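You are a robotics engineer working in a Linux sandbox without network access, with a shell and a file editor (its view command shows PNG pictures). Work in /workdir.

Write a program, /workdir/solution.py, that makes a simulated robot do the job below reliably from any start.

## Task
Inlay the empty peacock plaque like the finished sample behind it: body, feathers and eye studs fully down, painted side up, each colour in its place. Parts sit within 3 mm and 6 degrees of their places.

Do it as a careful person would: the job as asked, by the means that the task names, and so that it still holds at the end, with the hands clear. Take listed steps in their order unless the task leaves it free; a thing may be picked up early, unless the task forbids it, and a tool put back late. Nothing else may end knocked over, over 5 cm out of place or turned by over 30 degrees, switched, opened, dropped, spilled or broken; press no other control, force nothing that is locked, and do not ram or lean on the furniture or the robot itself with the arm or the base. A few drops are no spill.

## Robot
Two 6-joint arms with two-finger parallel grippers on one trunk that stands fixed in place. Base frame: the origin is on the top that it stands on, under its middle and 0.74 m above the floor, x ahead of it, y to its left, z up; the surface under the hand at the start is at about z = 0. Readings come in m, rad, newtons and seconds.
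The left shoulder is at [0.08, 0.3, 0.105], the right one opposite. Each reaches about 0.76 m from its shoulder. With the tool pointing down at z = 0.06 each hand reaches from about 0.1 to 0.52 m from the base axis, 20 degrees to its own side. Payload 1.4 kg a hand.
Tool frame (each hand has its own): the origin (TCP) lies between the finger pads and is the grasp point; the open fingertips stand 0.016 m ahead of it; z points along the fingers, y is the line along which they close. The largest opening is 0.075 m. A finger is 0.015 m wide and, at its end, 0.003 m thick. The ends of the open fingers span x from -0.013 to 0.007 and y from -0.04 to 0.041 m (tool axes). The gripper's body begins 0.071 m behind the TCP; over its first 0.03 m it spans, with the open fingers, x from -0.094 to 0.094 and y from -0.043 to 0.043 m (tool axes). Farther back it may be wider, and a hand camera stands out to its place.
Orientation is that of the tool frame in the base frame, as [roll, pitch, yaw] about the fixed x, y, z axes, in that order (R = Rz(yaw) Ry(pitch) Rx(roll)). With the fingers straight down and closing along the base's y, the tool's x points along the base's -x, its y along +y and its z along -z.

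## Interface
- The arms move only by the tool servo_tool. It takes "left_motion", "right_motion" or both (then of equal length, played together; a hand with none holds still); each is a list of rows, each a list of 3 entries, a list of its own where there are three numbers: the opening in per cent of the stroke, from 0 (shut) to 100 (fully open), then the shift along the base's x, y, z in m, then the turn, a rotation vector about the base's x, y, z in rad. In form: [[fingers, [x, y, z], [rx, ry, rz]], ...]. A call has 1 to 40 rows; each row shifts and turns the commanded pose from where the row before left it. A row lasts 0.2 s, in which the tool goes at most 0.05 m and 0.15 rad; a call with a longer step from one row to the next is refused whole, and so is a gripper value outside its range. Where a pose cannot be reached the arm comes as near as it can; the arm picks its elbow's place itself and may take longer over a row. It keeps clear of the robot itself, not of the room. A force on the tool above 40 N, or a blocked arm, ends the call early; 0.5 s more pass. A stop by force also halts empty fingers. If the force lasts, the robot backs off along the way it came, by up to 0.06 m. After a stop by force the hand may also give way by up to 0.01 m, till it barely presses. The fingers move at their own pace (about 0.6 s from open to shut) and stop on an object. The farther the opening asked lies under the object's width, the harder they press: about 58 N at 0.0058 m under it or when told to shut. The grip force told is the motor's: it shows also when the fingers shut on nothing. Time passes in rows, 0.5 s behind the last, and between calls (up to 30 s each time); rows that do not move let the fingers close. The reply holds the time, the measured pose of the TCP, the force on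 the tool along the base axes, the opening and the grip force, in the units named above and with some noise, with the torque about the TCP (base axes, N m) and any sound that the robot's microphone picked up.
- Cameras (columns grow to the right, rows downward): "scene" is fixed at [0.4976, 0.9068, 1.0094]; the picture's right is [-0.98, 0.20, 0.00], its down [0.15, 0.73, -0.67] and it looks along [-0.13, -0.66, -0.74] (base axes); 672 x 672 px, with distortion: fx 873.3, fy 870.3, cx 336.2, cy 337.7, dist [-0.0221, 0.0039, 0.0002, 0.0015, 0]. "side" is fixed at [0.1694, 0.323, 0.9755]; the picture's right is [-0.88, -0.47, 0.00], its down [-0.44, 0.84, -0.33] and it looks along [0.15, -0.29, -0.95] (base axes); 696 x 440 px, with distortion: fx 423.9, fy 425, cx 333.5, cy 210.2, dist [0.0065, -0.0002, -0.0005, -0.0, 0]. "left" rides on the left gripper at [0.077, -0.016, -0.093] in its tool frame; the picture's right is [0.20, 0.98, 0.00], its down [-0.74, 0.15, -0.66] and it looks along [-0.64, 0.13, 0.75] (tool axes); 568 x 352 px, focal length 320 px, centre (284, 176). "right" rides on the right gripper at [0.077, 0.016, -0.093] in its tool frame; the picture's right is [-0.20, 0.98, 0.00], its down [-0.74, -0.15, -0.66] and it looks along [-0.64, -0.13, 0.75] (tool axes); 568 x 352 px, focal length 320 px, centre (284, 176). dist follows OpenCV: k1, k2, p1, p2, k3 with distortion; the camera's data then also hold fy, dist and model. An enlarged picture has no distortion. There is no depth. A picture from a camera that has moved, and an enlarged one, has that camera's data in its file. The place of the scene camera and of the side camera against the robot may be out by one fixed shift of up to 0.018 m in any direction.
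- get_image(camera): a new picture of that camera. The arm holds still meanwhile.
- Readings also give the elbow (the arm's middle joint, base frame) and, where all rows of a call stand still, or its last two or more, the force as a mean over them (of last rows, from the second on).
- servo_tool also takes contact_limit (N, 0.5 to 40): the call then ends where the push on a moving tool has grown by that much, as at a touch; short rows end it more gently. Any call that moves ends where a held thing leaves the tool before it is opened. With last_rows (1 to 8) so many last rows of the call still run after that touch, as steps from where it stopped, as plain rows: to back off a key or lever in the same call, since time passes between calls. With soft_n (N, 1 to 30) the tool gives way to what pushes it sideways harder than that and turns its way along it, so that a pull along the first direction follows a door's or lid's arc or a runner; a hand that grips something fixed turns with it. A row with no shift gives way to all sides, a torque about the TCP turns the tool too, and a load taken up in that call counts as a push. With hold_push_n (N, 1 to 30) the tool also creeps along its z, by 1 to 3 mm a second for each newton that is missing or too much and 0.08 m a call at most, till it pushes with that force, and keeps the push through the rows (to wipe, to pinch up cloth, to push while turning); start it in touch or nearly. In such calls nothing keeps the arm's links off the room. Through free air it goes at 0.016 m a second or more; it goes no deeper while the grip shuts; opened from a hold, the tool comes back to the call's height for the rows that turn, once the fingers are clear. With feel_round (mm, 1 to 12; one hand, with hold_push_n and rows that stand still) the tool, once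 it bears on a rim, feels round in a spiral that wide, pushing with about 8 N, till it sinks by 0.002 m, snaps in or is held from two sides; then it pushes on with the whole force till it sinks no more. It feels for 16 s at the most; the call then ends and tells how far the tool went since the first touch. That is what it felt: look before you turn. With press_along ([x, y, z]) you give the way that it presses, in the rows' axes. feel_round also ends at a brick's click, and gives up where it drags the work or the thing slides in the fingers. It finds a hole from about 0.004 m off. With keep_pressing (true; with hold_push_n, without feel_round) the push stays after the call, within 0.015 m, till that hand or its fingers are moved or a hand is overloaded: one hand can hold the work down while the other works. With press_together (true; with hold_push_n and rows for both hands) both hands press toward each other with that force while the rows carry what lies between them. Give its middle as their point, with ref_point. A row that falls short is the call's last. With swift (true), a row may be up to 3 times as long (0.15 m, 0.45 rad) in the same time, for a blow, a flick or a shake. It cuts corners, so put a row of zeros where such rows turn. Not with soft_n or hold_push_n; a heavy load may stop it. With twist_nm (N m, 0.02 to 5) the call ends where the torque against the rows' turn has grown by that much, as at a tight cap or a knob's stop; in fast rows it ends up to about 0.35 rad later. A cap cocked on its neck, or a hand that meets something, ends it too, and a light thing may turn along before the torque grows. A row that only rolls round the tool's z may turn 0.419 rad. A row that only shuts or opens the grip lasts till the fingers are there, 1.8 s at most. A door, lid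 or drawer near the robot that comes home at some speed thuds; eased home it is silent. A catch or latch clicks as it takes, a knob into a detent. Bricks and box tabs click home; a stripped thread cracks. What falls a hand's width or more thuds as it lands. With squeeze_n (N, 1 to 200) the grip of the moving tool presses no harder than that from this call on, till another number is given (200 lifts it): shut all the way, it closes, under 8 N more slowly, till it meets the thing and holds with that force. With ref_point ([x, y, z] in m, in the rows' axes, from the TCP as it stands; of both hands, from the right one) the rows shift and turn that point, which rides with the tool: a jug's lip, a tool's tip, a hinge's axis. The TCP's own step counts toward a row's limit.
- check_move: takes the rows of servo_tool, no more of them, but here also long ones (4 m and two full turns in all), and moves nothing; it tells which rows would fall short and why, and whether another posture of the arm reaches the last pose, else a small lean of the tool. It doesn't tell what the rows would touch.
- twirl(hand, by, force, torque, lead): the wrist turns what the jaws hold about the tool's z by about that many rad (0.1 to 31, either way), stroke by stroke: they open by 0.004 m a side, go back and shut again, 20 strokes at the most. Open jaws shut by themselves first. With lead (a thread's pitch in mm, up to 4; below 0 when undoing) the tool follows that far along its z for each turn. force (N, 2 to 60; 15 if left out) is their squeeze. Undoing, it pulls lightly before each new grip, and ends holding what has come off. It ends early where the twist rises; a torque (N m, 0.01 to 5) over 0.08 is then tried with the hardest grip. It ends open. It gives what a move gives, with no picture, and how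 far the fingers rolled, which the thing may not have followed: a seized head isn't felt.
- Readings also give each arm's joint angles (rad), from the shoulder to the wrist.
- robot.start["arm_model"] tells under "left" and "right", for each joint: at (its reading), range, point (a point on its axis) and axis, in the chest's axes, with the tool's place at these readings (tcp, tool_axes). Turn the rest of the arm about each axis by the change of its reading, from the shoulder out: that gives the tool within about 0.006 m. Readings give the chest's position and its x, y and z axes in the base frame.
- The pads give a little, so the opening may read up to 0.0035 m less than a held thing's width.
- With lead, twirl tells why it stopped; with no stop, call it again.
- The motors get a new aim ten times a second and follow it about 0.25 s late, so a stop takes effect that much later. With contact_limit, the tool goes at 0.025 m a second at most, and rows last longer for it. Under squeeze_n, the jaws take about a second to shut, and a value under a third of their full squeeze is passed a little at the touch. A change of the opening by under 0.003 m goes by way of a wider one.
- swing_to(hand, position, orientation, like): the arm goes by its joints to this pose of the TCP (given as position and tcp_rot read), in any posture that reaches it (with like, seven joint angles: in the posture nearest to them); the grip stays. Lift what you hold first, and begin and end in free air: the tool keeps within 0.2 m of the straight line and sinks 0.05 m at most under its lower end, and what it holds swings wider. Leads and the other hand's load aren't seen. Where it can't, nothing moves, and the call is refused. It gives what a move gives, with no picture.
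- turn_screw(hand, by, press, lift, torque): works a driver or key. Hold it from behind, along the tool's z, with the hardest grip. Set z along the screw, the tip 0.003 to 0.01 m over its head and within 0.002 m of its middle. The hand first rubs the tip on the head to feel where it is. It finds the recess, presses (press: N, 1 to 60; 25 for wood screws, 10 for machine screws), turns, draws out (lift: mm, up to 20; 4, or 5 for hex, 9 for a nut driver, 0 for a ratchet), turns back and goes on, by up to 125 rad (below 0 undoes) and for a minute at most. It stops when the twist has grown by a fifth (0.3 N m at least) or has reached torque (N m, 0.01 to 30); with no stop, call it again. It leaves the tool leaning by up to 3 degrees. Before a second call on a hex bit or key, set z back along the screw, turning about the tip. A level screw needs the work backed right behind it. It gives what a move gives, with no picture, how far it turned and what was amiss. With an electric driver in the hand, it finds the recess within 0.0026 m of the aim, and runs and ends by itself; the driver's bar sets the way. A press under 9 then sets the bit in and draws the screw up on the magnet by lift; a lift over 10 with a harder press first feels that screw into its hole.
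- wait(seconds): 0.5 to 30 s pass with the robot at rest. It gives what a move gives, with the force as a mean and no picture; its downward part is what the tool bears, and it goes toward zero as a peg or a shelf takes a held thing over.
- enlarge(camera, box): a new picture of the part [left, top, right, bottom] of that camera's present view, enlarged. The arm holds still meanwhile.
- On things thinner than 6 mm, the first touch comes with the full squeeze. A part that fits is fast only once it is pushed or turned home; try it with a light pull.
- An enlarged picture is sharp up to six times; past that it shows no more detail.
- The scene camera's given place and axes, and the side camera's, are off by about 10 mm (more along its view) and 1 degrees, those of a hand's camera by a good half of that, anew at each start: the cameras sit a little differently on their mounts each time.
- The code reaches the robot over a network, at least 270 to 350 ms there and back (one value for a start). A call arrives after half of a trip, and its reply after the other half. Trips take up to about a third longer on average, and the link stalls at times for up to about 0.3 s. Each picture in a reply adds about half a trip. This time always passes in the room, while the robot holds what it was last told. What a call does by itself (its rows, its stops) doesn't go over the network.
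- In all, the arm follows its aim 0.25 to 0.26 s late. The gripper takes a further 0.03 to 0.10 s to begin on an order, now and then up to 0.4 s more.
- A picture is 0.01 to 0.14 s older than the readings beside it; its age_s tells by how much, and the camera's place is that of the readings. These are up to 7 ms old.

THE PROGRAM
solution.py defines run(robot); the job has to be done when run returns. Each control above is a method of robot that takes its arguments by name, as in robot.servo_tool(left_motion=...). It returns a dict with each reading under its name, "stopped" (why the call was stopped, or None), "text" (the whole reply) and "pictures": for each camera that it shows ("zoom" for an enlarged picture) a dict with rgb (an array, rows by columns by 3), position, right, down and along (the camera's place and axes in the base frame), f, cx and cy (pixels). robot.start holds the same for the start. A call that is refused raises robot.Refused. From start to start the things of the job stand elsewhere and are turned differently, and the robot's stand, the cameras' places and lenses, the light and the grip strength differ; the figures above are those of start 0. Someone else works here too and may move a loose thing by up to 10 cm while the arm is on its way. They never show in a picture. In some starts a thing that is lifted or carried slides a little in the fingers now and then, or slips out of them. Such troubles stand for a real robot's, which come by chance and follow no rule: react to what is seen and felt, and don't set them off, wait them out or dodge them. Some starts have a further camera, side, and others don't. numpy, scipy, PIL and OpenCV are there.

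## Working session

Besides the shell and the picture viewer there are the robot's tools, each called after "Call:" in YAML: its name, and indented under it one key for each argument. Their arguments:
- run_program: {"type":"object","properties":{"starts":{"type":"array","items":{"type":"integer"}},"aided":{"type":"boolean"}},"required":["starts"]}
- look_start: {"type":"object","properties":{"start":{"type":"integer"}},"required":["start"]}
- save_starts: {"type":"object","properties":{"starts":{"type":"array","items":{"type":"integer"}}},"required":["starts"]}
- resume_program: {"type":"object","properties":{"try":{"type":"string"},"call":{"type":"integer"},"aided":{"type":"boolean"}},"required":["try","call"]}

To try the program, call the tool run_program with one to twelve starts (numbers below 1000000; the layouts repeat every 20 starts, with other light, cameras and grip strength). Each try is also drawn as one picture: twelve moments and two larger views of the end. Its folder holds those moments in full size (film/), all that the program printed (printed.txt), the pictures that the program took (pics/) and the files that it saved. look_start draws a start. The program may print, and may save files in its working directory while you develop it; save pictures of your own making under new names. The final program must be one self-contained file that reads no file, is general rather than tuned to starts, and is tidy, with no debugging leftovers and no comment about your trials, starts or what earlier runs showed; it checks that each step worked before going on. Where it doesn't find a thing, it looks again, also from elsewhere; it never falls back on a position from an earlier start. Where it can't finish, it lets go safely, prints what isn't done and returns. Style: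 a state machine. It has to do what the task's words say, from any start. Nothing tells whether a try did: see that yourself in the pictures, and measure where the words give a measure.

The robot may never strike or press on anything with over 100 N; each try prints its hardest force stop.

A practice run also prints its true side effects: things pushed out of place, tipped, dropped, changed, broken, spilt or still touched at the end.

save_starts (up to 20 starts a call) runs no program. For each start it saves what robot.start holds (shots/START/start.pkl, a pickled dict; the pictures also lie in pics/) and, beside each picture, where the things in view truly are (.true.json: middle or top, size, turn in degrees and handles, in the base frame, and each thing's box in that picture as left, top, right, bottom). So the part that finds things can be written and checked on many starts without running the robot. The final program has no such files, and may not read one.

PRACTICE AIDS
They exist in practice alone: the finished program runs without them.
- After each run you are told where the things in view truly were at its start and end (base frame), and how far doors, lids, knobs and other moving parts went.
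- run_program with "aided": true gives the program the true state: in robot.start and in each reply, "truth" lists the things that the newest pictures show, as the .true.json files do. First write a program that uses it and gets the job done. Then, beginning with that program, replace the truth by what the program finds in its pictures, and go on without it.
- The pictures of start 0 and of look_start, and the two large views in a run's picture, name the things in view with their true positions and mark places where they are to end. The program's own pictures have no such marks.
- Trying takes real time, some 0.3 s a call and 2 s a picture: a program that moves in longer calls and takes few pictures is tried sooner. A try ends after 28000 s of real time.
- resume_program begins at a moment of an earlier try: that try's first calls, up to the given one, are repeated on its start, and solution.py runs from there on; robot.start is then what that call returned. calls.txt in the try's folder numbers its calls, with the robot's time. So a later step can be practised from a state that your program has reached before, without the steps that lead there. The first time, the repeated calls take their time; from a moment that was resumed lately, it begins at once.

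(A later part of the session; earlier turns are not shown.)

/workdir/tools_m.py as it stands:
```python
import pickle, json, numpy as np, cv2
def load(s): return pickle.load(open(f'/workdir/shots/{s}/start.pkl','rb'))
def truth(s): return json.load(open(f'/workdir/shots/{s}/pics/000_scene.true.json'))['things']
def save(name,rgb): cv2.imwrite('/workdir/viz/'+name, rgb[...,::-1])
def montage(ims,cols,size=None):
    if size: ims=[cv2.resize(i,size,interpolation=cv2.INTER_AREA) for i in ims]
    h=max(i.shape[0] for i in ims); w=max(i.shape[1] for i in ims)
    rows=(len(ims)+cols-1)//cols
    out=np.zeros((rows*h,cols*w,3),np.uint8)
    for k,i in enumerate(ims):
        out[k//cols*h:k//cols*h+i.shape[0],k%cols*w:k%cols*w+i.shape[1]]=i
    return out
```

View /workdir/viz/scenes0.png

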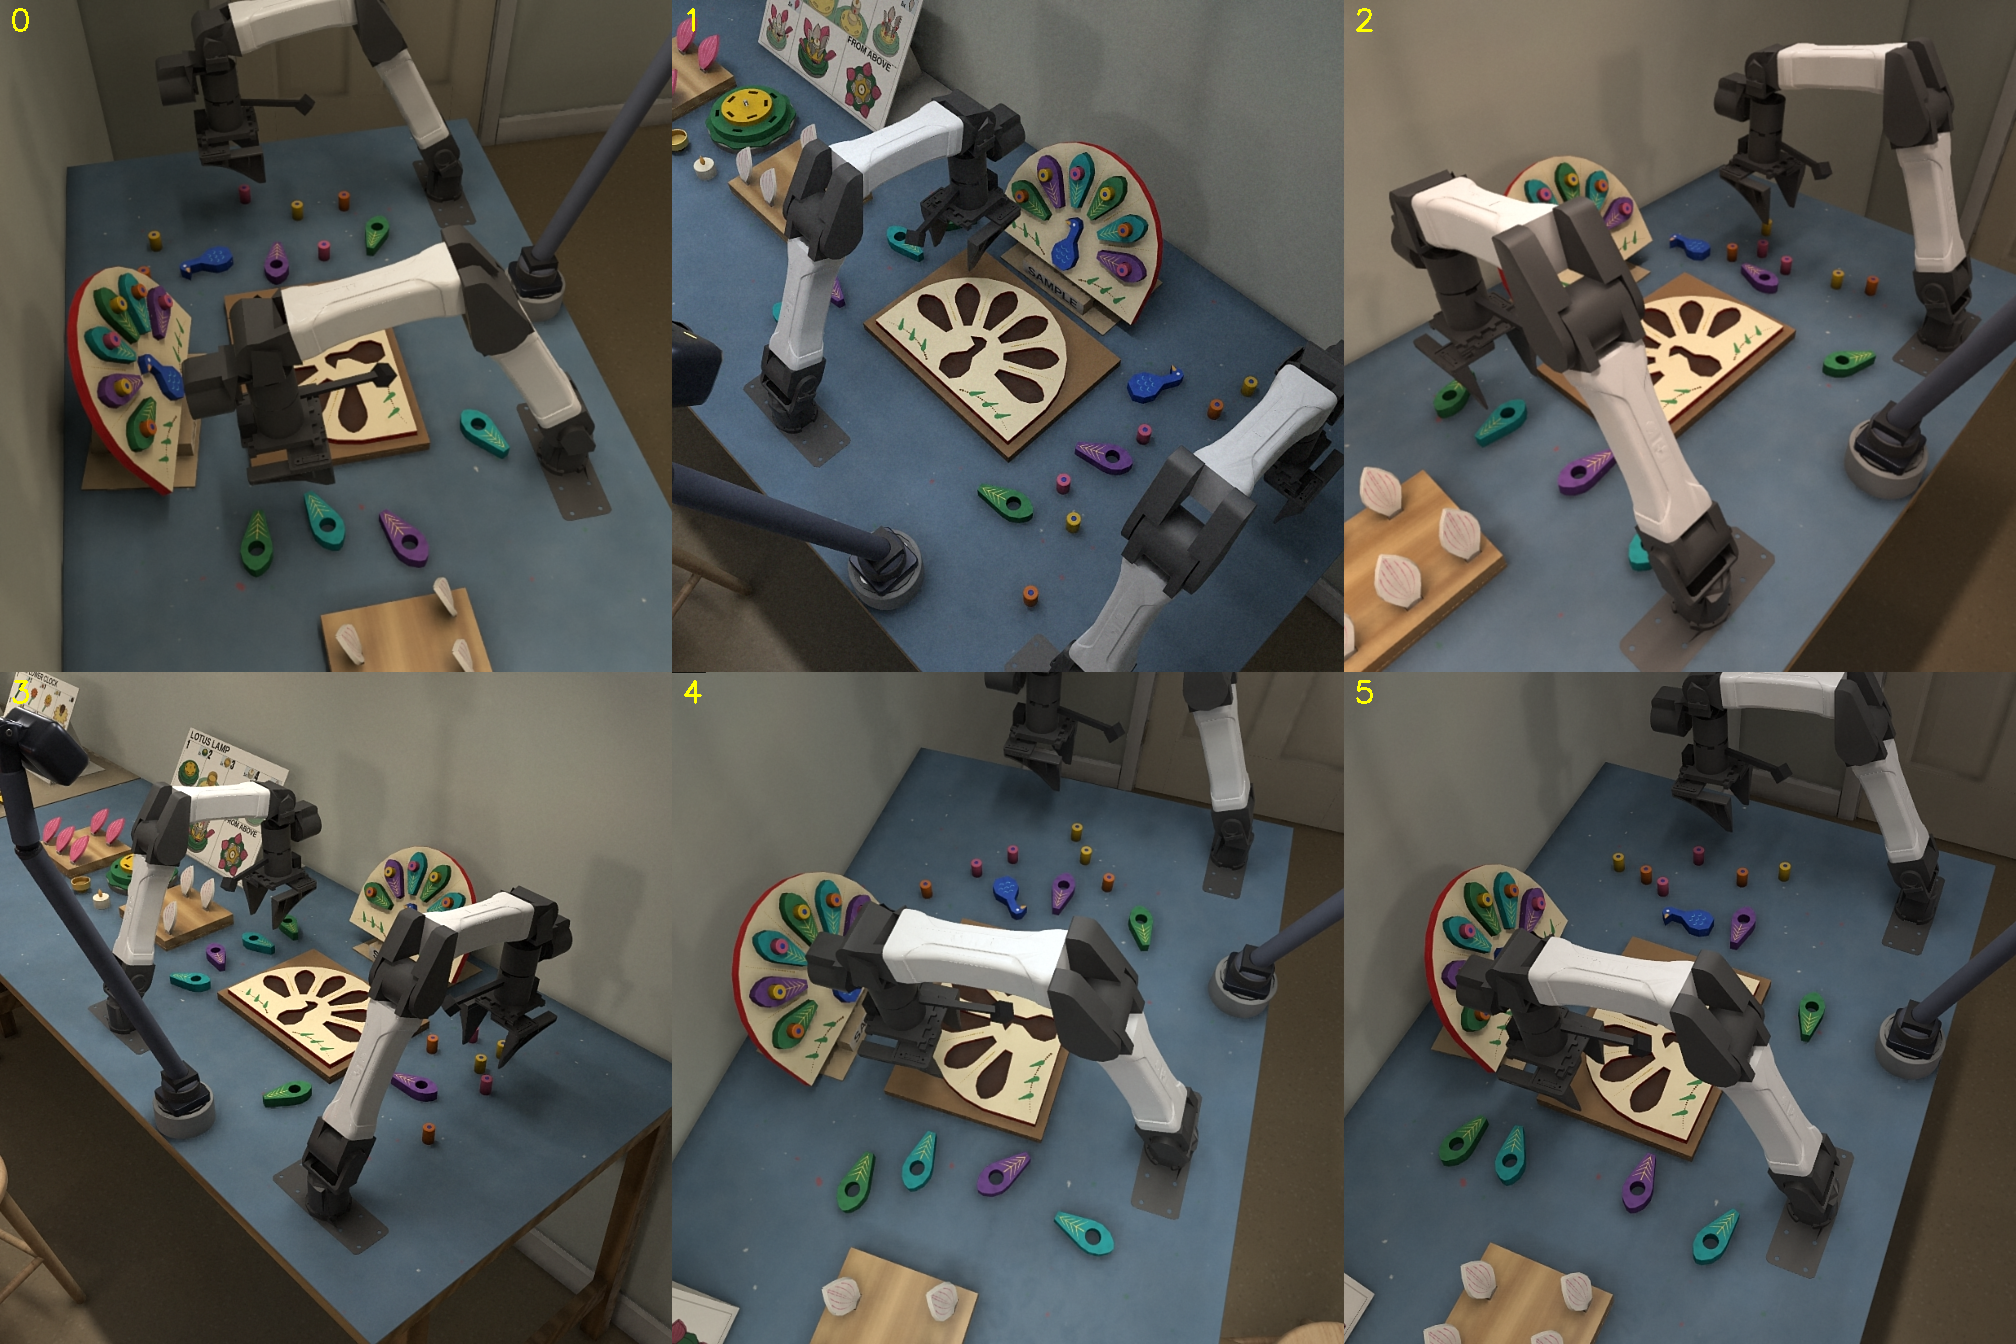

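```bash
cd /workdir; python3 -c "
from tools_m import *
ims=[]
for s in range(20):
    d=load(s); im=d['pictures']['side']['rgb'].copy()
    cv2.putText(im,str(s),(10,30),0,1,(255,255,0),2); ims.append(im)
save('sides0.png',montage(ims[:9],3)); save('sides1.png',montage(ims[9:],3))
for s in range(20):
    T=truth(s)
    print(s,' | '.join('%s %.3f %.3f %d'%(t['name'].split()[-1][:2],t['centre'][0],t['centre'][1],t['yaw'])+(' T%d'%t['tilt'] if t['tilt'] else '') for t in T if t['name'].split()[-1] in('body','feather','plaque')))
    print('    ',' | '.join('%.3f %.3f'%(t['centre'][0],t['centre'][1])+(' T%d'%t['tilt'] if t['tilt'] else '') for t in T if t['name'].split()[-1] in('stud')), [(t['name'],t['centre']) for t in T if t['name'].split()[-1] not in('body','feather','plaque','stud','jig')][:3])
print(set((t['name'],tuple(t['size'])) for s in range(20) for t in truth(s)))
"
```

```text
0 bo 0.510 -0.184 -79 | fe 0.497 0.356 -11 | fe 0.392 -0.159 -10 | fe 0.159 0.248 -153 | fe 0.213 -0.195 154 | fe 0.408 0.341 17 | fe 0.312 0.387 25 | pl 0.364 0.080 -90
     0.613 -0.164 | 0.337 -0.280 | 0.310 -0.166 | 0.590 -0.249 | 0.250 -0.289 | 0.423 -0.345 [('lotus petal', [0.293, 0.499, 0.053])]
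1 bo 0.498 -0.060 -117 | fe 0.503 0.425 50 | fe 0.345 -0.088 -154 | fe 0.162 0.443 8 | fe 0.189 -0.039 -162 | fe 0.404 0.441 0 | fe 0.249 0.458 -9 | pl 0.364 0.180 -90
     0.524 -0.154 | 0.234 -0.130 | 0.413 -0.106 | 0.594 -0.165 | 0.117 -0.163 | 0.267 -0.078 [('finished sample', [0.586, 0.187, 0.121])]
2 bo 0.549 -0.223 -89 | fe 0.542 0.315 24 | fe 0.378 -0.227 82 | fe 0.145 0.284 1 | fe 0.137 -0.139 -31 | fe 0.441 0.301 -174 | fe 0.284 0.274 -9
     0.464 -0.253 | 0.265 -0.311 | 0.361 -0.286 | 0.471 -0.373 | 0.208 -0.335 | 0.429 -0.303 [('lotus petal', [0.293, 0.449, 0.053]), ('lotus petal', [0.413, 0.483, 0.053]), ('petal rack', [0.347, 0.525, 0.014])]
3 bo 0.607 -0.113 -86 | fe 0.514 0.367 -21 | fe 0.340 -0.202 -163 | fe 0.226 0.329 -146 | fe 0.160 -0.075 -109 | fe 0.418 0.357 11 | fe 0.321 0.371 -21 | pl 0.364 0.080 -90
     0.442 -0.145 | 0.465 -0.241 | 0.522 -0.172 | 0.526 -0.240 | 0.269 -0.305 | 0.430 -0.285 [('lotus petal', [0.293, 0.499, 0.053])]
4 bo 0.425 -0.066 37 | fe 0.470 0.491 -1 | fe 0.338 -0.106 -179 | fe 0.147 0.457 78 | fe 0.183 -0.074 -160 | fe 0.395 0.435 -1 | fe 0.276 0.415 -37 | pl 0.364 0.180 -90
     0.575 -0.034 | 0.319 -0.203 | 0.505 -0.111 | 0.351 -0.257 | 0.263 -0.152 | 0.451 -0.164 [('finished sample', [0.637, 0.232, 0.121])]
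5 bo 0.419 -0.120 -91 | fe 0.555 0.402 -14 | fe 0.326 -0.137 -177 | fe 0.165 0.397 -17 | fe 0.159 -0.002 -172 | fe 0.478 0.396 16 | fe 0.291 0.364 3 | pl 0.364 0.130 -90
     0.527 -0.186 | 0.299 -0.288 | 0.488 -0.170 | 0.587 -0.196 | 0.365 -0.246 | 0.458 -0.268 [('finished sample', [0.629, 0.152, 0.121])]
6 bo 0.623 -0.134 154 | fe 0.496 0.336 16 | fe 0.464 -0.216 172 | fe 0.226 0.288 -4 | fe 0.328 -0.220 -146 | fe 0.420 0.313 0 | fe 0.349 0.301 5
     0.517 -0.267 | 0.356 -0.367 | 0.408 -0.206 | 0.515 -0.365 | 0.225 -0.294 | 0.292 -0.340 [('lotus petal', [0.293, 0.449, 0.053]), ('lotus petal', [0.413, 0.483, 0.053]), ('petal rack', [0.347, 0.525, 0.014])]
7 bo 0.561 -0.167 -143 | fe 0.481 0.304 25 | fe 0.399 -0.214 169 | fe 0.228 0.308 11 | fe 0.163 -0.117 174 | fe 0.402 0.274 0 | fe 0.338 0.342 -6
     0.470 -0.293 | 0.371 -0.352 | 0.313 -0.225 | 0.485 -0.343 | 0.150 -0.303 | 0.548 -0.258 [('lotus petal', [0.293, 0.449, 0.053]), ('lotus petal', [0.413, 0.483, 0.053]), ('petal rack', [0.347, 0.525, 0.014])]
8 bo 0.430 -0.176 -130 | fe 0.570 0.344 20 | fe 0.343 -0.194 179 | fe 0.205 0.317 22 | fe 0.273 -0.187 173 | fe 0.423 0.381 29 | fe 0.312 0.327 -8 | pl 0.364 0.080 -90
     0.522 -0.138 | 0.459 -0.260 | 0.325 -0.272 | 0.549 -0.296 | 0.166 -0.196 | 0.363 -0.339 [('lotus petal', [0.293, 0.499, 0.053]), ('lotus petal', [0.413, 0.533, 0.053])]
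9 bo 0.511 -0.136 -78 | fe 0.494 0.411 18 | fe 0.355 -0.120 -138 | fe 0.184 0.334 25 | fe 0.126 -0.036 146 | fe 0.394 0.416 -3 | fe 0.313 0.405 6 | pl 0.364 0.130 -90
     0.536 -0.070 | 0.267 -0.150 | 0.335 -0.236 | 0.513 -0.292 | 0.141 -0.174 | 0.439 -0.281 [('finished sample', [0.637, 0.244, 0.121])]
10 bo 0.572 -0.246 -11 | fe 0.557 0.226 33 | fe 0.337 -0.307 -172 | fe 0.135 0.131 -30 | fe 0.223 -0.270 158 | fe 0.451 0.229 34 | fe 0.348 0.229 26
     0.476 -0.239 | 0.446 -0.327 | 0.431 -0.249 | 0.398 -0.465 | 0.150 -0.266 | 0.319 -0.430 [('lotus petal', [0.413, 0.433, 0.053]), ('lotus petal', [0.293, 0.399, 0.053]), ('petal rack', [0.347, 0.475, 0.014])]
11 bo 0.513 -0.173 -103 | fe 0.532 0.281 1 | fe 0.336 -0.182 -163 | fe 0.186 0.332 -36 | fe 0.198 -0.183 174 | fe 0.394 0.360 3 | fe 0.290 0.330 -18 | pl 0.364 0.080 -90
     0.413 -0.196 | 0.386 -0.340 | 0.439 -0.126 | 0.422 -0.234 | 0.257 -0.202 | 0.423 -0.292 [('lotus petal', [0.293, 0.499, 0.053]), ('lotus petal', [0.413, 0.533, 0.053])]
12 bo 0.460 -0.172 -108 | fe 0.524 0.384 -86 | fe 0.357 -0.172 178 | fe 0.186 0.339 31 | fe 0.267 -0.174 -149 | fe 0.434 0.360 -9 | fe 0.330 0.361 -12 | pl 0.364 0.080 -90
     0.601 -0.143 | 0.286 -0.251 | 0.361 -0.255 | 0.520 -0.334 | 0.274 -0.338 | 0.435 -0.261 [('lotus petal', [0.293, 0.499, 0.053])]
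13 bo 0.591 -0.041 -67 | fe 0.561 0.407 -16 | fe 0.383 -0.124 173 | fe 0.265 0.408 17 | fe 0.198 -0.068 -177 | fe 0.431 0.397 -32 | fe 0.346 0.417 9 | pl 0.364 0.130 -90
     0.564 -0.152 | 0.337 -0.279 | 0.455 -0.129 | 0.502 -0.224 | 0.204 -0.146 | 0.295 -0.200 [('finished sample', [0.623, 0.179, 0.121])]
14 bo 0.421 -0.257 -166 | fe 0.570 0.153 -54 | fe 0.350 -0.309 -178 | fe 0.245 0.285 154 | fe 0.135 -0.188 -167 | fe 0.465 0.257 -13 | fe 0.334 0.250 21
     0.494 -0.354 | 0.209 -0.369 | 0.488 -0.297 | 0.473 -0.462 | 0.348 -0.424 | 0.278 -0.309 [('lotus petal', [0.413, 0.433, 0.053]), ('lotus petal', [0.293, 0.399, 0.053]), ('petal rack', [0.347, 0.475, 0.014])]
15 bo 0.395 -0.281 -87 | fe 0.544 0.218 15 | fe 0.294 -0.288 -24 | fe 0.129 0.153 -27 | fe 0.130 -0.172 -164 | fe 0.373 0.284 -38 | fe 0.225 0.247 -142
     0.490 -0.355 | 0.275 -0.381 | 0.315 -0.381 | 0.440 -0.419 | 0.201 -0.364 | 0.323 -0.431 [('lotus petal', [0.363, 0.433, 0.053]), ('lotus petal', [0.243, 0.399, 0.053]), ('petal rack', [0.297, 0.475, 0.014])]
16 bo 0.596 -0.144 -120 | fe 0.476 0.326 -14 | fe 0.342 -0.240 -167 | fe 0.177 0.260 -154 | fe 0.144 -0.151 -176 | fe 0.397 0.298 -2 | fe 0.283 0.315 3
     0.493 -0.264 | 0.256 -0.232 | 0.504 -0.200 | 0.399 -0.308 | 0.296 -0.358 | 0.486 -0.311 [('lotus petal', [0.293, 0.449, 0.053]), ('lotus petal', [0.413, 0.483, 0.053]), ('petal rack', [0.347, 0.525, 0.014])]
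17 bo 0.469 -0.161 -136 | fe 0.595 0.300 174 | fe 0.350 -0.168 162 | fe 0.178 0.317 32 | fe 0.164 -0.069 177 | fe 0.442 0.364 -4 | fe 0.290 0.327 18 | pl 0.364 0.080 -90
     0.472 -0.246 | 0.227 -0.245 | 0.346 -0.300 | 0.551 -0.277 | 0.330 -0.357 | 0.291 -0.280 [('lotus petal', [0.293, 0.499, 0.053])]
18 bo 0.522 -0.243 -87 | fe 0.489 0.243 -11 | fe 0.408 -0.276 -179 | fe 0.142 0.170 18 | fe 0.313 -0.313 -175 | fe 0.415 0.284 -12 | fe 0.275 0.273 8
     0.525 -0.370 | 0.263 -0.442 | 0.461 -0.335 | 0.472 -0.424 | 0.344 -0.426 | 0.402 -0.389 [('lotus petal', [0.413, 0.433, 0.053]), ('lotus petal', [0.293, 0.399, 0.053]), ('petal rack', [0.347, 0.475, 0.014])]
19 bo 0.547 0.020 -17 | fe 0.575 0.484 168 | fe 0.354 -0.096 -167 | fe 0.208 0.458 -20 | fe 0.182 0.053 -173 | fe 0.424 0.440 -22 | fe 0.325 0.481 9 | pl 0.364 0.180 -90
     0.600 -0.100 | 0.207 -0.114 | 0.433 -0.051 | 0.403 -0.251 | 0.124 -0.164 | 0.428 -0.136 [('finished sample', [0.602, 0.257, 0.121])]
{('empty peacock plaque', (0.312, 0.22, 0.016)), ('eye stud', (0.02, 0.02, 0.032)), ('petal rack', (0.2, 0.18, 0.027)), ('lotus petal', (0.046, 0.029, 0.091)), ('finished sample', (0.312, 0.155, 0.242)), ('tail feather', (0.041, 0.087, 0.02)), ('plaque jig', (0.345, 0.25, 0.018)), ('peacock body', (0.044, 0.089, 0.02))}
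```

View /workdir/viz/sides0.png

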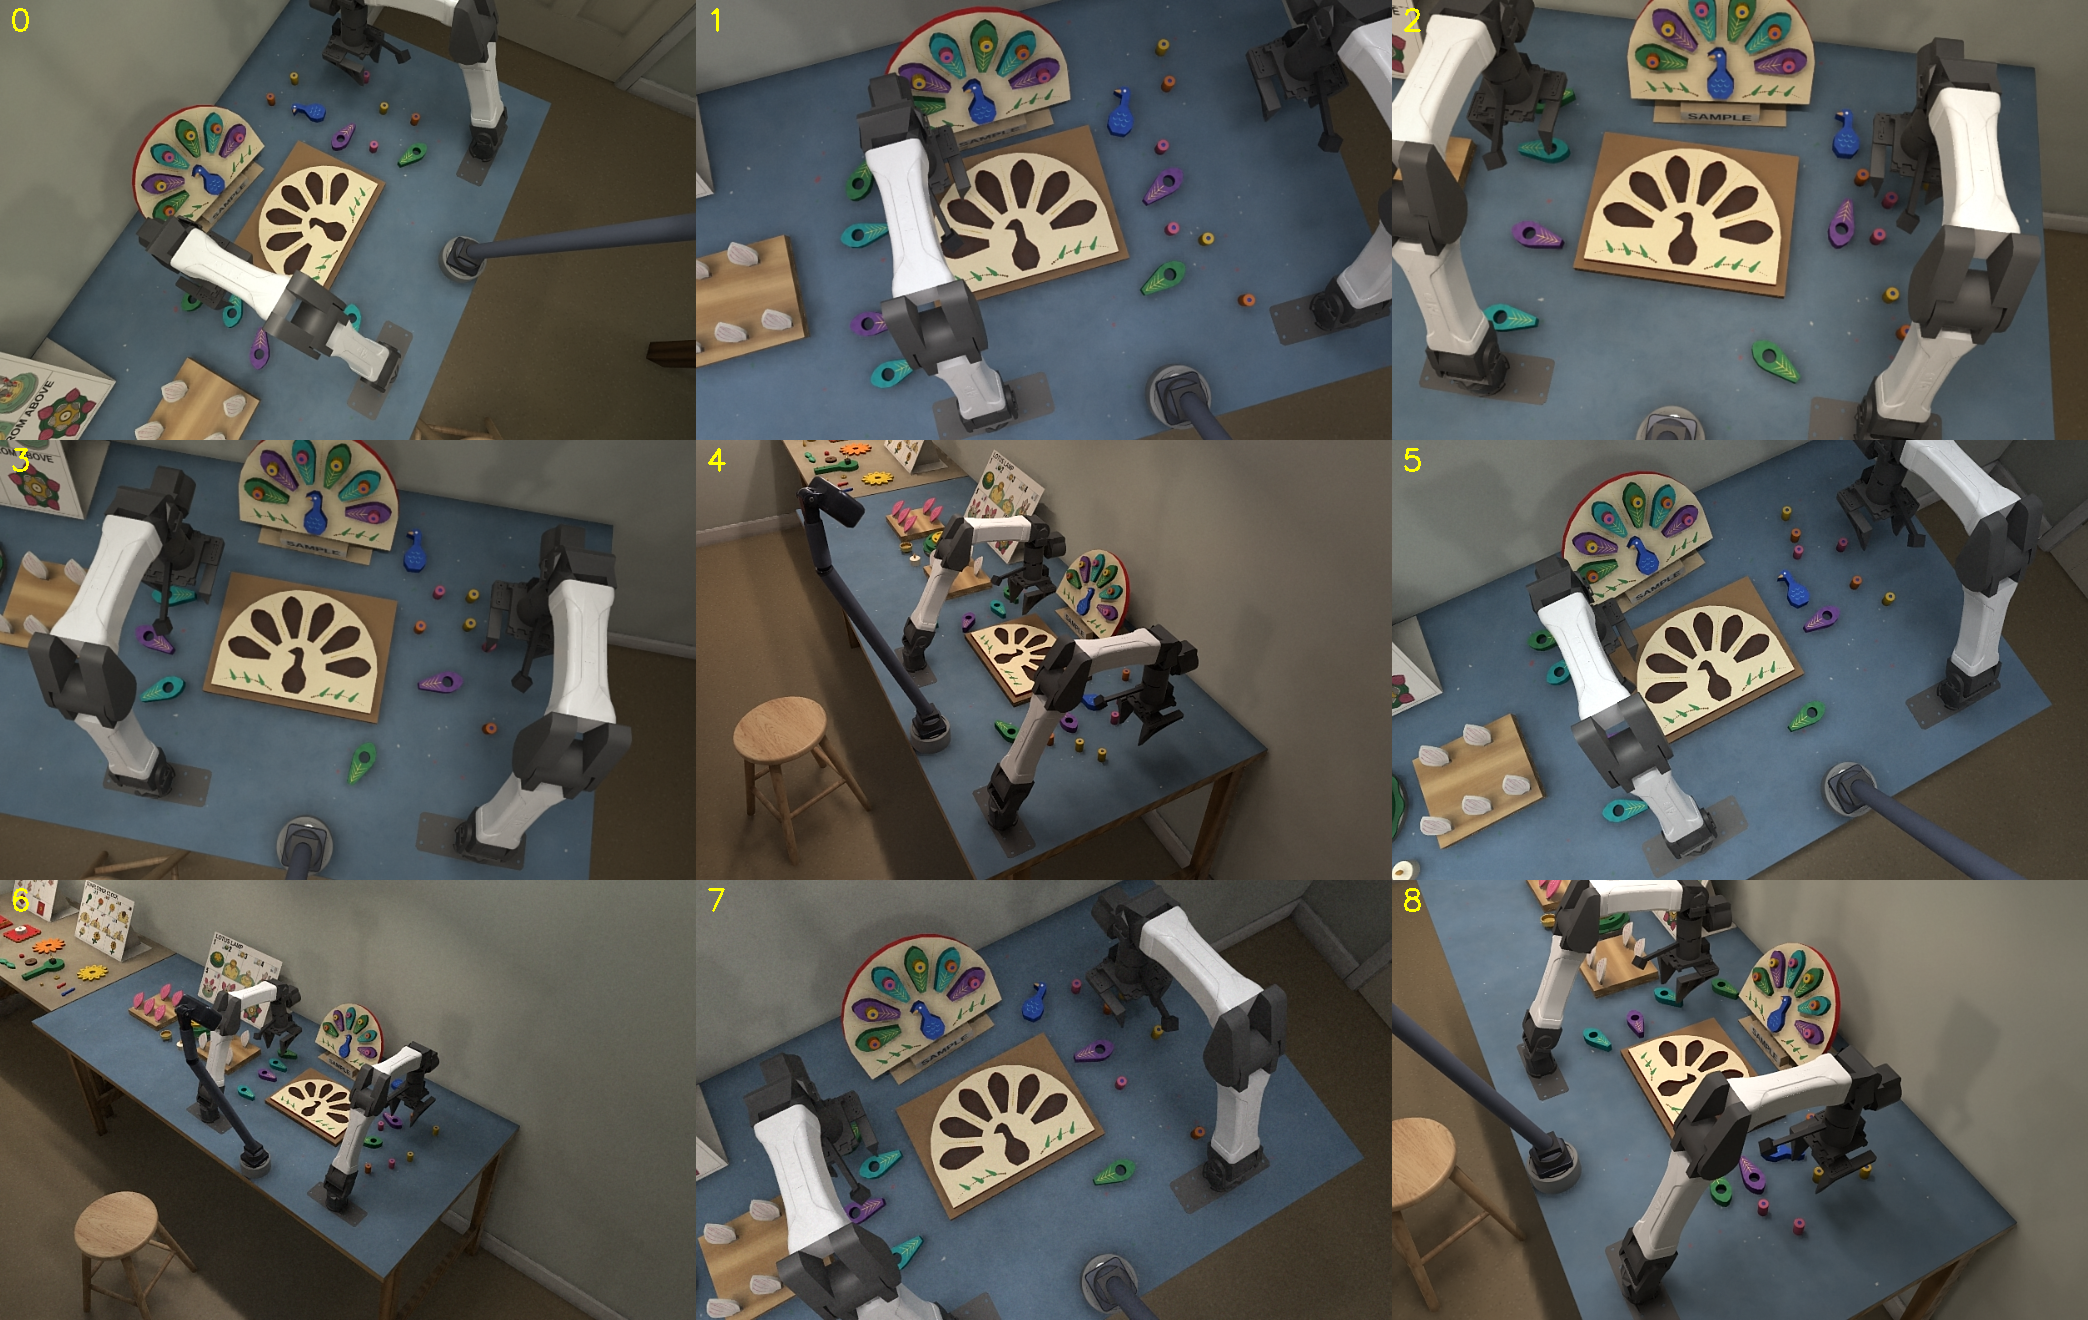

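```bash
cd /workdir; cat > kin0.py <<'E'
import numpy as np
from scipy.spatial.transform import Rotation as Rot
from tools_m import *
def fk(m,q,chest):
    R=np.eye(3); t=np.zeros(3); pts=[]; axes=[]
    for i in range(7):
        a=np.array(m['axis'][i]); p=np.array(m['point'][i])
        pts.append(R@p+t+chest); axes.append(R@a)
        if not a.any(): continue
        Ri=Rot.from_rotvec(a/np.linalg.norm(a)*(q[i]-m['at'][i])).as_matrix()
        t=R@(p-Ri@p)+t; R=R@Ri
    return R@np.array(m['tcp'])+t+chest, R@np.array(m['tool_axes']).T, pts, axes
if __name__=='__main__':
  np.set_printoptions(precision=4,suppress=True)
  for s in (0,1,7):
    d=load(s)
    for h in ('left','right'):
        m=d['arm_model'][h]
        p,R,pts,ax=fk(m,[0,0,0,np.pi/2,np.pi/2,np.pi/2,0],np.array(d['chest position']))
        print(s,h,p,R.ravel()); print(np.hstack([pts,ax]))
        c=d['pictures'][h]; Rt=Rot.from_euler('xyz',d[h+'_tcp_rot']).as_matrix()
        print('cam',Rt.T@(c['position']-d[h+'_position']),Rt.T@c['right'],Rt.T@c['down'],Rt.T@c['along'])
E
python3 kin0.py; python3 -c "
from tools_m import *
ims=[]
for s in range(8):
    d=load(s)
    for h in ('left','right'): ims.append(d['pictures'][h]['rgb'])
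save('hands0.png',montage(ims,4,(426,264)))
"
```

```text
0 left [0.2809 0.3    0.1886] [-1.      0.0001  0.0001  0.0001  1.     -0.0001 -0.0001 -0.0001 -1.    ]
[[ 0.0599  0.3     0.064   0.      0.     -1.    ]
 [ 0.0799  0.2999  0.1049  0.0001  1.      0.    ]
 [ 0.0799  0.2999  0.1049  0.      0.      0.    ]
 [ 0.0799  0.3     0.369   0.0001  1.     -0.    ]
 [ 0.3249  0.2999  0.4289  0.0001  1.     -0.    ]
 [ 0.3644  0.3     0.3549  1.     -0.0001  0.    ]
 [ 0.3249  0.3     0.3196 -0.0001  0.0001  1.    ]]
cam [ 0.0776 -0.0161 -0.0931] [0.2044 0.9789 0.0006] [-0.7386  0.1546 -0.6562] [-0.6423  0.1338  0.7546]
0 right [ 0.2808 -0.3     0.1887] [-1.     -0.0001  0.     -0.0001  1.      0.0001 -0.     -0.     -1.    ]
[[ 0.0599 -0.3     0.064   0.      0.      1.    ]
 [ 0.0799 -0.2999  0.1049 -0.0001  1.      0.    ]
 [ 0.0799 -0.2999  0.1049  0.      0.      0.    ]
 [ 0.0799 -0.3     0.369  -0.0001  1.      0.    ]
 [ 0.3248 -0.3     0.4289 -0.0001  1.     -0.    ]
 [ 0.3644 -0.3     0.355  -1.     -0.0001 -0.    ]
 [ 0.3248 -0.3     0.3197  0.      0.0001 -1.    ]]
cam [ 0.0773  0.0163 -0.0933] [-0.2014  0.9795  0.0009] [-0.739  -0.1513 -0.6564] [-0.6429 -0.133   0.7544]
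1 left [0.2808 0.3    0.1887] [-1.      0.0001 -0.      0.0002  1.      0.0001  0.      0.0001 -1.    ]
[[ 0.0598  0.3     0.064   0.      0.     -1.    ]
 [ 0.0798  0.3     0.1049  0.0001  1.      0.    ]
 [ 0.0798  0.3     0.1049  0.      0.      0.    ]
 [ 0.0797  0.3     0.3689  0.0001  1.     -0.    ]
 [ 0.3248  0.3     0.4289  0.0001  1.      0.    ]
 [ 0.3643  0.3     0.3549  1.     -0.0001  0.    ]
 [ 0.3248  0.3     0.3197  0.     -0.0001  1.    ]]
cam [ 0.0774 -0.0155 -0.0932] [ 0.203   0.9791 -0.0013] [-0.7388  0.1523 -0.6565] [-0.6426  0.1343  0.7544]
1 right [ 0.2807 -0.2999  0.1886] [-1.     -0.0001 -0.0001 -0.0002  1.     -0.      0.0001  0.     -1.    ]
[[ 0.0598 -0.3     0.064   0.      0.      1.    ]
 [ 0.0798 -0.2999  0.1049 -0.      1.      0.    ]
 [ 0.0798 -0.2999  0.1049  0.      0.      0.    ]
 [ 0.0798 -0.3     0.3689 -0.      1.     -0.    ]
 [ 0.3249 -0.3     0.4289 -0.      1.      0.    ]
 [ 0.3643 -0.2999  0.3549 -1.     -0.      0.0001]
 [ 0.3248 -0.2999  0.3196 -0.0001 -0.     -1.    ]]
cam [ 0.0773  0.0157 -0.0934] [-0.2039  0.9789 -0.002 ] [-0.7387 -0.1551 -0.6559] [-0.6426 -0.1322  0.7548]
7 left [0.281  0.3002 0.1885] [-1.      0.0001 -0.0001  0.0002  1.      0.      0.0001  0.     -1.    ]
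[[ 0.06    0.3002  0.0639  0.      0.     -1.    ]
 [ 0.08    0.3001  0.1048  0.      1.      0.    ]
 [ 0.08    0.3001  0.1048  0.      0.      0.    ]
 [ 0.08    0.3002  0.3688  0.      1.     -0.    ]
 [ 0.325   0.3002  0.4288  0.      1.     -0.    ]
 [ 0.3645  0.3001  0.3548  1.     -0.      0.    ]
 [ 0.325   0.3002  0.3195  0.0001 -0.      1.    ]]
cam [ 0.0778 -0.0151 -0.093 ] [0.2046 0.9788 0.0006] [-0.7372  0.1544 -0.6577] [-0.6439  0.1341  0.7533]
7 right [ 0.281  -0.2998  0.1886] [-1.      0.     -0.0001 -0.0001  1.      0.0001  0.0001  0.0001 -1.    ]
[[ 0.06   -0.2998  0.0639  0.      0.      1.    ]
 [ 0.08   -0.2997  0.1048 -0.      1.      0.    ]
 [ 0.08   -0.2997  0.1048  0.      0.      0.    ]
 [ 0.08   -0.2998  0.3688 -0.      1.     -0.    ]
 [ 0.325  -0.2998  0.4289 -0.      1.     -0.    ]
 [ 0.3645 -0.2997  0.3549 -1.     -0.      0.0001]
 [ 0.325  -0.2997  0.3195 -0.0001  0.0001 -1.    ]]
cam [ 0.0773  0.0158 -0.0933] [-0.2018  0.9794  0.0004] [-0.7381 -0.1518 -0.6573] [-0.6438 -0.1329  0.7537]
```

View /workdir/viz/hands0.png

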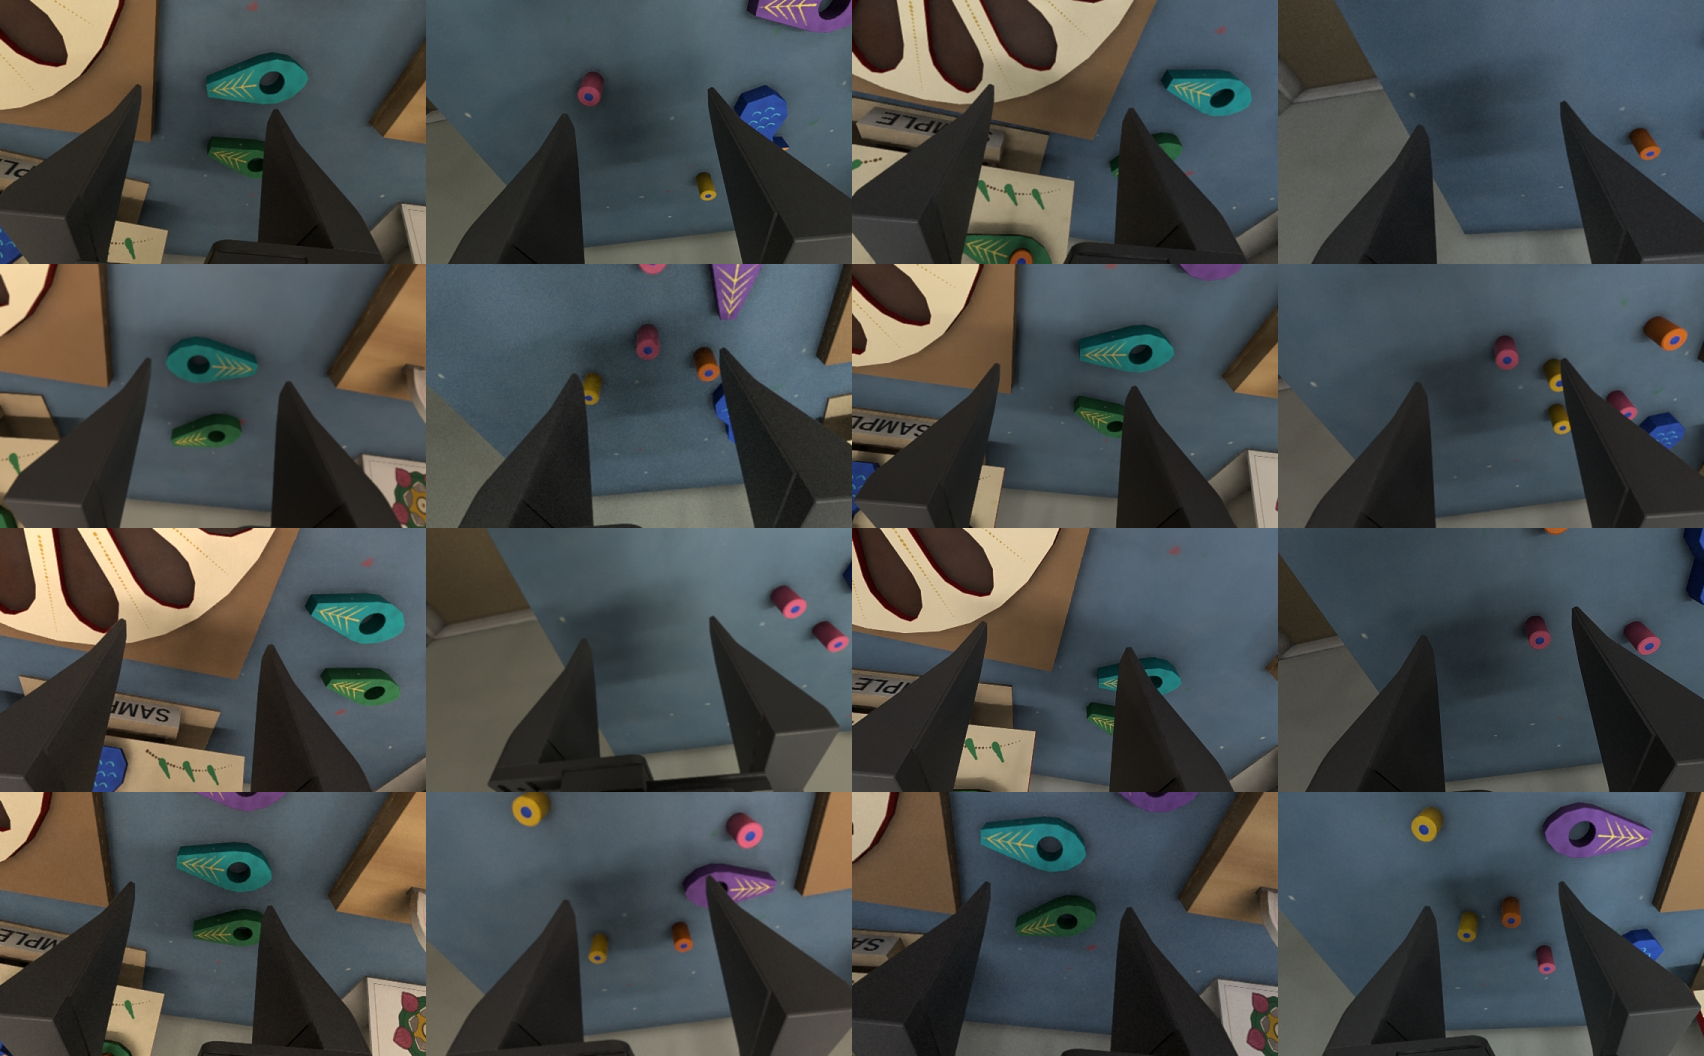

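```bash
cd /workdir; cat > base0.py <<'E'
import math, pickle
import numpy as np, cv2
from scipy.spatial.transform import Rotation as Rot
np.set_printoptions(precision=4,suppress=True,linewidth=160)
def rx(a): return Rot.from_rotvec([a,0,0]).as_matrix()
def ry(a): return Rot.from_rotvec([0,a,0]).as_matrix()
def rz(a): return Rot.from_rotvec([0,0,a]).as_matrix()
DOWN=np.diag([-1.,1,-1])
SIDE={'left':1,'right':-1}
def ik(h,p,R):
    s=SIDE[h]
    w=p-0.044*R[:,0]-0.1663*R[:,2]-np.array([0.06,0.3*s,0.105])
    az=math.atan2(w[1],w[0]); Rl=rz(-az)@R; z=Rl[:,2]
    a=math.asin(np.clip(z[1],-1,1)); pitch=math.atan2(-z[0],-z[2])
    u=math.hypot(w[0],w[1])-0.02+0.074*math.sin(pitch); v=w[2]+0.074*math.cos(pitch)
    l1=0.264; l2=math.hypot(0.245,0.06); d=math.hypot(u,v)
    c=(d*d-l1*l1-l2*l2)/(2*l1*l2)
    if abs(c)>1: return None
    e=math.acos(c); q2=math.atan2(u,v)-math.atan2(l2*math.sin(e),l1+l2*math.cos(e))
    d4=e-math.atan2(0.245,0.06); d5=pitch-q2-d4
    M=(ry(pitch)@rx(a)).T@Rl@DOWN; roll=math.atan2(M[1,0],M[0,0])
    return np.array([-s*az,q2,0,d4+np.pi/2,d5+np.pi/2,np.pi/2+s*a,s*roll])
class Log:
    def __init__(s,robot): s.r=robot; s.log=[('start',{},robot.start)]; s.last=robot.start
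    def __call__(s,name,**k):
        out=getattr(s.r,name)(**k); s.log.append((name,k,out))
        if 'left_position' in out: s.last=out
        return out
    def dump(s): pickle.dump(s.log,open('log.pkl','wb'))
def pose(o,h): return np.array(o[h+'_position']),Rot.from_euler('xyz',o[h+'_tcp_rot']).as_matrix()
def rows(p0,R0,p1,R1,g,step=0.04):
    dp=p1-p0; dr=Rot.from_matrix(R1@R0.T).as_rotvec()
    n=max(1,int(np.ceil(max(np.linalg.norm(dp)/step,np.linalg.norm(dr)/0.13))))
    return [[g,(dp/n).tolist(),(dr/n).tolist()]]*n
E
python3 -c "
from base0 import *
from tools_m import *
for s in (0,3):
  d=load(s)
  for h in SIDE: print(ik(h,*pose(d,h)),d[h+'_joint angles'])
from kin0 import fk
for h in SIDE:
  q=np.array([.4,.7,0,1.1,.9,1.2,.8]); p,R,_,_=fk(d['arm_model'][h],q,np.array(d['chest position'])); print(ik(h,p,R))
"
cp base0.py solution.py; cat >> solution.py <<'E'
def run(robot):
    L=Log(robot)
    cmd={h:pose(robot.start,h) for h in SIDE}
    def go(h,p,R,g=100,extra=0):
        p=np.array(p,float)
        o=L('servo_tool',**{h+'_motion':rows(*cmd[h],p,R,g)+[[g,[0,0,0],[0,0,0]]]*extra}); cmd[h]=(p,R)
        pm,Rm=pose(o,h)
        print(h,o['t'],'err mm',(pm-p)*1e3,'deg',np.degrees(Rot.from_matrix(Rm@R.T).as_rotvec()),o['stopped'],o[h+'_contact_force'],list(o['pictures']) if 'pictures' in o else None, np.array(o[h+'_joint angles'])-ik(h,p,R))
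        return o
    o=go('left',[0.3,0.33,0.2],DOWN); print(o['text']); print(o.keys())
    go('right',[0.3,-0.33,0.2],DOWN)
    for i in range(3): go('right',[0.3,-0.33,0.2],DOWN)
    o=L('get_image',camera='side'); print(o['text'],o.keys())
    o=L('enlarge',camera='side',box=[180,120,410,300]); print(o['text'],{k:(v if k!='rgb' else v.shape) for k,v in o['pictures']['zoom'].items()})
    L('enlarge',camera='side',box=[200,135,310,230])
    L('enlarge',camera='side',box=[285,135,395,230])
    L('enlarge',camera='side',box=[240,195,350,290])
    L('enlarge',camera='side',box=[230,0,430,130])
    for p,yaw,tilt in [([0.25,-0.1,0.25],0.6,0),([0.28,-0.05,0.2],0.6,0),([0.3,-0.02,0.14],0.6,0),([0.3,-0.02,0.14],0.,0),([0.3,-0.02,0.14],1.4,0),([0.3,0.0,0.1],0.9,0),([0.36,0.05,0.1],0.9,0.4),([0.38,0.08,0.1],0.9,0.6),([0.38,-0.05,0.1],0.6,0.3),([0.25,0,0.2],0.6,-0.3),([0.25,0,0.15],0.,-0.3)]:
        R=rz(yaw)@ry(-tilt)@DOWN
        if ik('right',np.array(p),R) is None: print('no ik',p); continue
        go('right',p,R); L('get_image',camera='right')
    o=L('enlarge',camera='right',box=[184,60,384,260]); print(o['text'],{k:(v if k!='rgb' else v.shape) for k,v in o['pictures']['zoom'].items()})
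    go('right',[0.3,-0.33,0.2],DOWN)
    L.dump()
E
```

```text
[0.0076 0.4375 0.     1.3726 1.3434 1.5651 0.007 ] [0.007, 0.438, 0.0, 1.372, 1.344, 1.566, 0.007]
[0.0064 0.4511 0.     1.2865 1.4279 1.565  0.0068] [0.007, 0.452, 0.0, 1.286, 1.428, 1.566, 0.007]
[0.0067 0.437  0.     1.3249 1.4037 1.567  0.0073] [0.007, 0.438, 0.0, 1.323, 1.405, 1.567, 0.007]
[0.0069 0.4512 0.     1.285  1.4263 1.5651 0.0053] [0.007, 0.452, 0.0, 1.285, 1.426, 1.566, 0.005]
[0.4002 0.7007 0.     1.0982 0.9011 1.2001 0.8   ]
[0.3998 0.7004 0.     1.0986 0.901  1.2    0.7998]
```

Call:
run_program:
  starts: [2]
  aided: true

```text
start 2: the program ran to its end; ended at 34 s after 33 calls; force stops 0; side effects: none; picture: runs/002_start2/film.png
truly, at the start (base frame, m): peacock body middle [0.549, -0.223, 0.01], turned -89.0 degrees; tail feather middle [0.542, 0.315, 0.01], turned 24.0 degrees; eye stud middle [0.464, -0.253, 0.016], turned -72.0 degrees; tail feather middle [0.378, -0.227, 0.01], turned 82.0 degrees; eye stud middle [0.265, -0.311, 0.016], turned -62.0 degrees; tail feather middle [0.145, 0.284, 0.01], turned 1.0 degrees; eye stud middle [0.361, -0.286, 0.016], turned -107.0 degrees; tail feather middle [0.137, -0.139, 0.01], turned -31.0 degrees; eye stud middle [0.471, -0.373, 0.016], turned -91.0 degrees; tail feather middle [0.441, 0.301, 0.01], turned -174.0 degrees; eye stud middle [0.208, -0.335, 0.016], turned -59.0 degrees; tail feather middle [0.284, 0.274, 0.01], turned -9.0 degrees; eye stud middle [0.429, -0.303, 0.016], turned 132.0 degrees; lotus petal middle [0.293, 0.449, 0.053], turned -90.0 degrees; lotus petal middle [0.413, 0.483, 0.053], turned -90.0 degrees; petal rack middle [0.347, 0.525, 0.014], turned -90.0 degrees
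truly, at the end (base frame, m): peacock body middle [0.552, -0.227, 0.01], turned -82.0 degrees; tail feather middle [0.542, 0.315, 0.01], turned 24.0 degrees; eye stud middle [0.45, -0.379, 0.01], turned 161.0 degrees; tail feather middle [0.462, -0.228, 0.01], turned 94.0 degrees; eye stud middle [0.265, -0.311, 0.016], turned -62.0 degrees; tail feather middle [0.145, 0.284, 0.01], turned 1.0 degrees; eye stud middle [0.361, -0.286, 0.016], turned -107.0 degrees; tail feather middle [0.137, -0.139, 0.01], turned -31.0 degrees; eye stud middle [0.473, -0.374, 0.016], turned -91.0 degrees; tail feather middle [0.441, 0.301, 0.01], turned -174.0 degrees; eye stud middle [0.208, -0.335, 0.016], turned -59.0 degrees; tail feather middle [0.284, 0.274, 0.01], turned -9.0 degrees; eye stud middle [0.428, -0.303, 0.016], turned 129.0 degrees; lotus petal middle [0.293, 0.449, 0.053], turned -90.0 degrees; lotus petal middle [0.413, 0.483, 0.053], turned -90.0 degrees; lotus petal middle [0.293, 0.525, 0.053], turned -90.0 degrees
[1.2, 0.0, 1.5] [] [ 0.0422  0.1102  0.     -0.01   -0.0967 -0.0018  0.0472]
taken dict_keys(['stopped', 'text', 'taken', 'truth', 'pictures'])
2.45 times; it has an f, cx and cy of its own {'position': array([ 0.0018, -0.0727,  0.9764]), 'right': array([ 0.1401, -0.9901,  0.    ]), 'down': array([-0.9241, -0.1307, -0.3591]), 'along': array([ 0.3555,  0.0503, -0.9333]), 'f': 1488.7, 'cx': 442.3, 'cy': 220.6, 'age_s': 0.044, 'rgb': (441, 696, 3)}
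right 10.0 err mm [  78.3 -198.9  -75.2] deg [  0.1974   0.0669 -31.3068] None [0.5, -0.2, -0.3] [] [-0.7721 -0.1608  0.      0.5317 -0.3685 -0.0038 -0.2271]
right 11.7 err mm [  76.5 -198.   -71.2] deg [  0.3445  -0.0054 -31.1918] None [0.5, 0.0, 1.0] [] [-0.6653 -0.2178  0.      0.5999 -0.3837 -0.0048 -0.1193]
right 13.4 err mm [  75.2 -197.5  -71.7] deg [  0.3994   0.0133 -31.1917] None [0.4, -0.7, 1.3] [] [-0.6054 -0.1965  0.      0.5787 -0.3858 -0.0068 -0.0614]
right 15.7 err mm [  77.2 -195.2  -74.4] deg [ -0.1547   0.2231 -30.8014] None [4.4, 1.3, 1.4] [] [-0.6053 -0.1574  0.      0.5247 -0.362   0.0002 -0.0683]
right 19.1 err mm [  77.3 -197.8  -75.4] deg [ -0.2769   0.363  -31.422 ] None [3.7, 0.5, 0.9] [] [-0.5966 -0.1763  0.      0.5626 -0.3799  0.0002 -0.0486]
right 21.2 err mm [  79. -199.  -66.] deg [ -0.1538  -1.1208 -30.4519] None [3.8, 0.7, 3.3] [] [-0.5775 -0.1969  0.      0.5665 -0.3842  0.0142 -0.0455]
right 23.5 err mm [  77.2 -199.9  -60.2] deg [  6.6339   8.2449 -29.037 ] None [-3.2, -1.1, 2.9] [] [-0.5601 -0.1374  0.      0.4466 -0.254  -0.1813  0.0158]
right 25.3 err mm [  84.7 -202.6  -58.6] deg [ 10.5     11.3816 -26.6244] None [0.2, -1.9, 4.6] [] [-0.5651 -0.1119  0.      0.4063 -0.2403 -0.2712  0.0602]
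right 27.4 err mm [  75.6 -193.4  -75.3] deg [  7.9112   5.8834 -29.7273] None [-6.9, -0.3, -1.8] [] [-0.5923  0.0661  0.      0.2134 -0.2308 -0.1778 -0.0245]
no ik [0.25, 0, 0.2]
right 30.1 err mm [  77.3 -198.6  -75. ] deg [ -9.2325   0.0936 -29.8229] None [5.8, 1.0, 0.9] [] [-0.5978 -0.1987  0.      0.6074 -0.3237  0.1525 -0.0409]
1.76 times; it has an f, cx and cy of its own {'position': array([ 0.3   , -0.145 ,  0.1808]), 'right': array([ 0.6506,  0.7324, -0.2007]), 'down': array([ 0.7215, -0.5135,  0.4646]), 'along': array([ 0.2372, -0.4471, -0.8625]), 'f': 563.3, 'cx': 284.0, 'cy': 204.2, 'age_s': 0.052, 'rgb': (352, 568, 3)}
right 33.7 err mm [  73.  -190.3  -75.5] deg [ -0.258    0.4947 -31.4878] None [-7.7, 5.5, -3.6] [] [-0.4988  0.5652  0.     -0.476  -0.0837  0.0072  0.0512]
```

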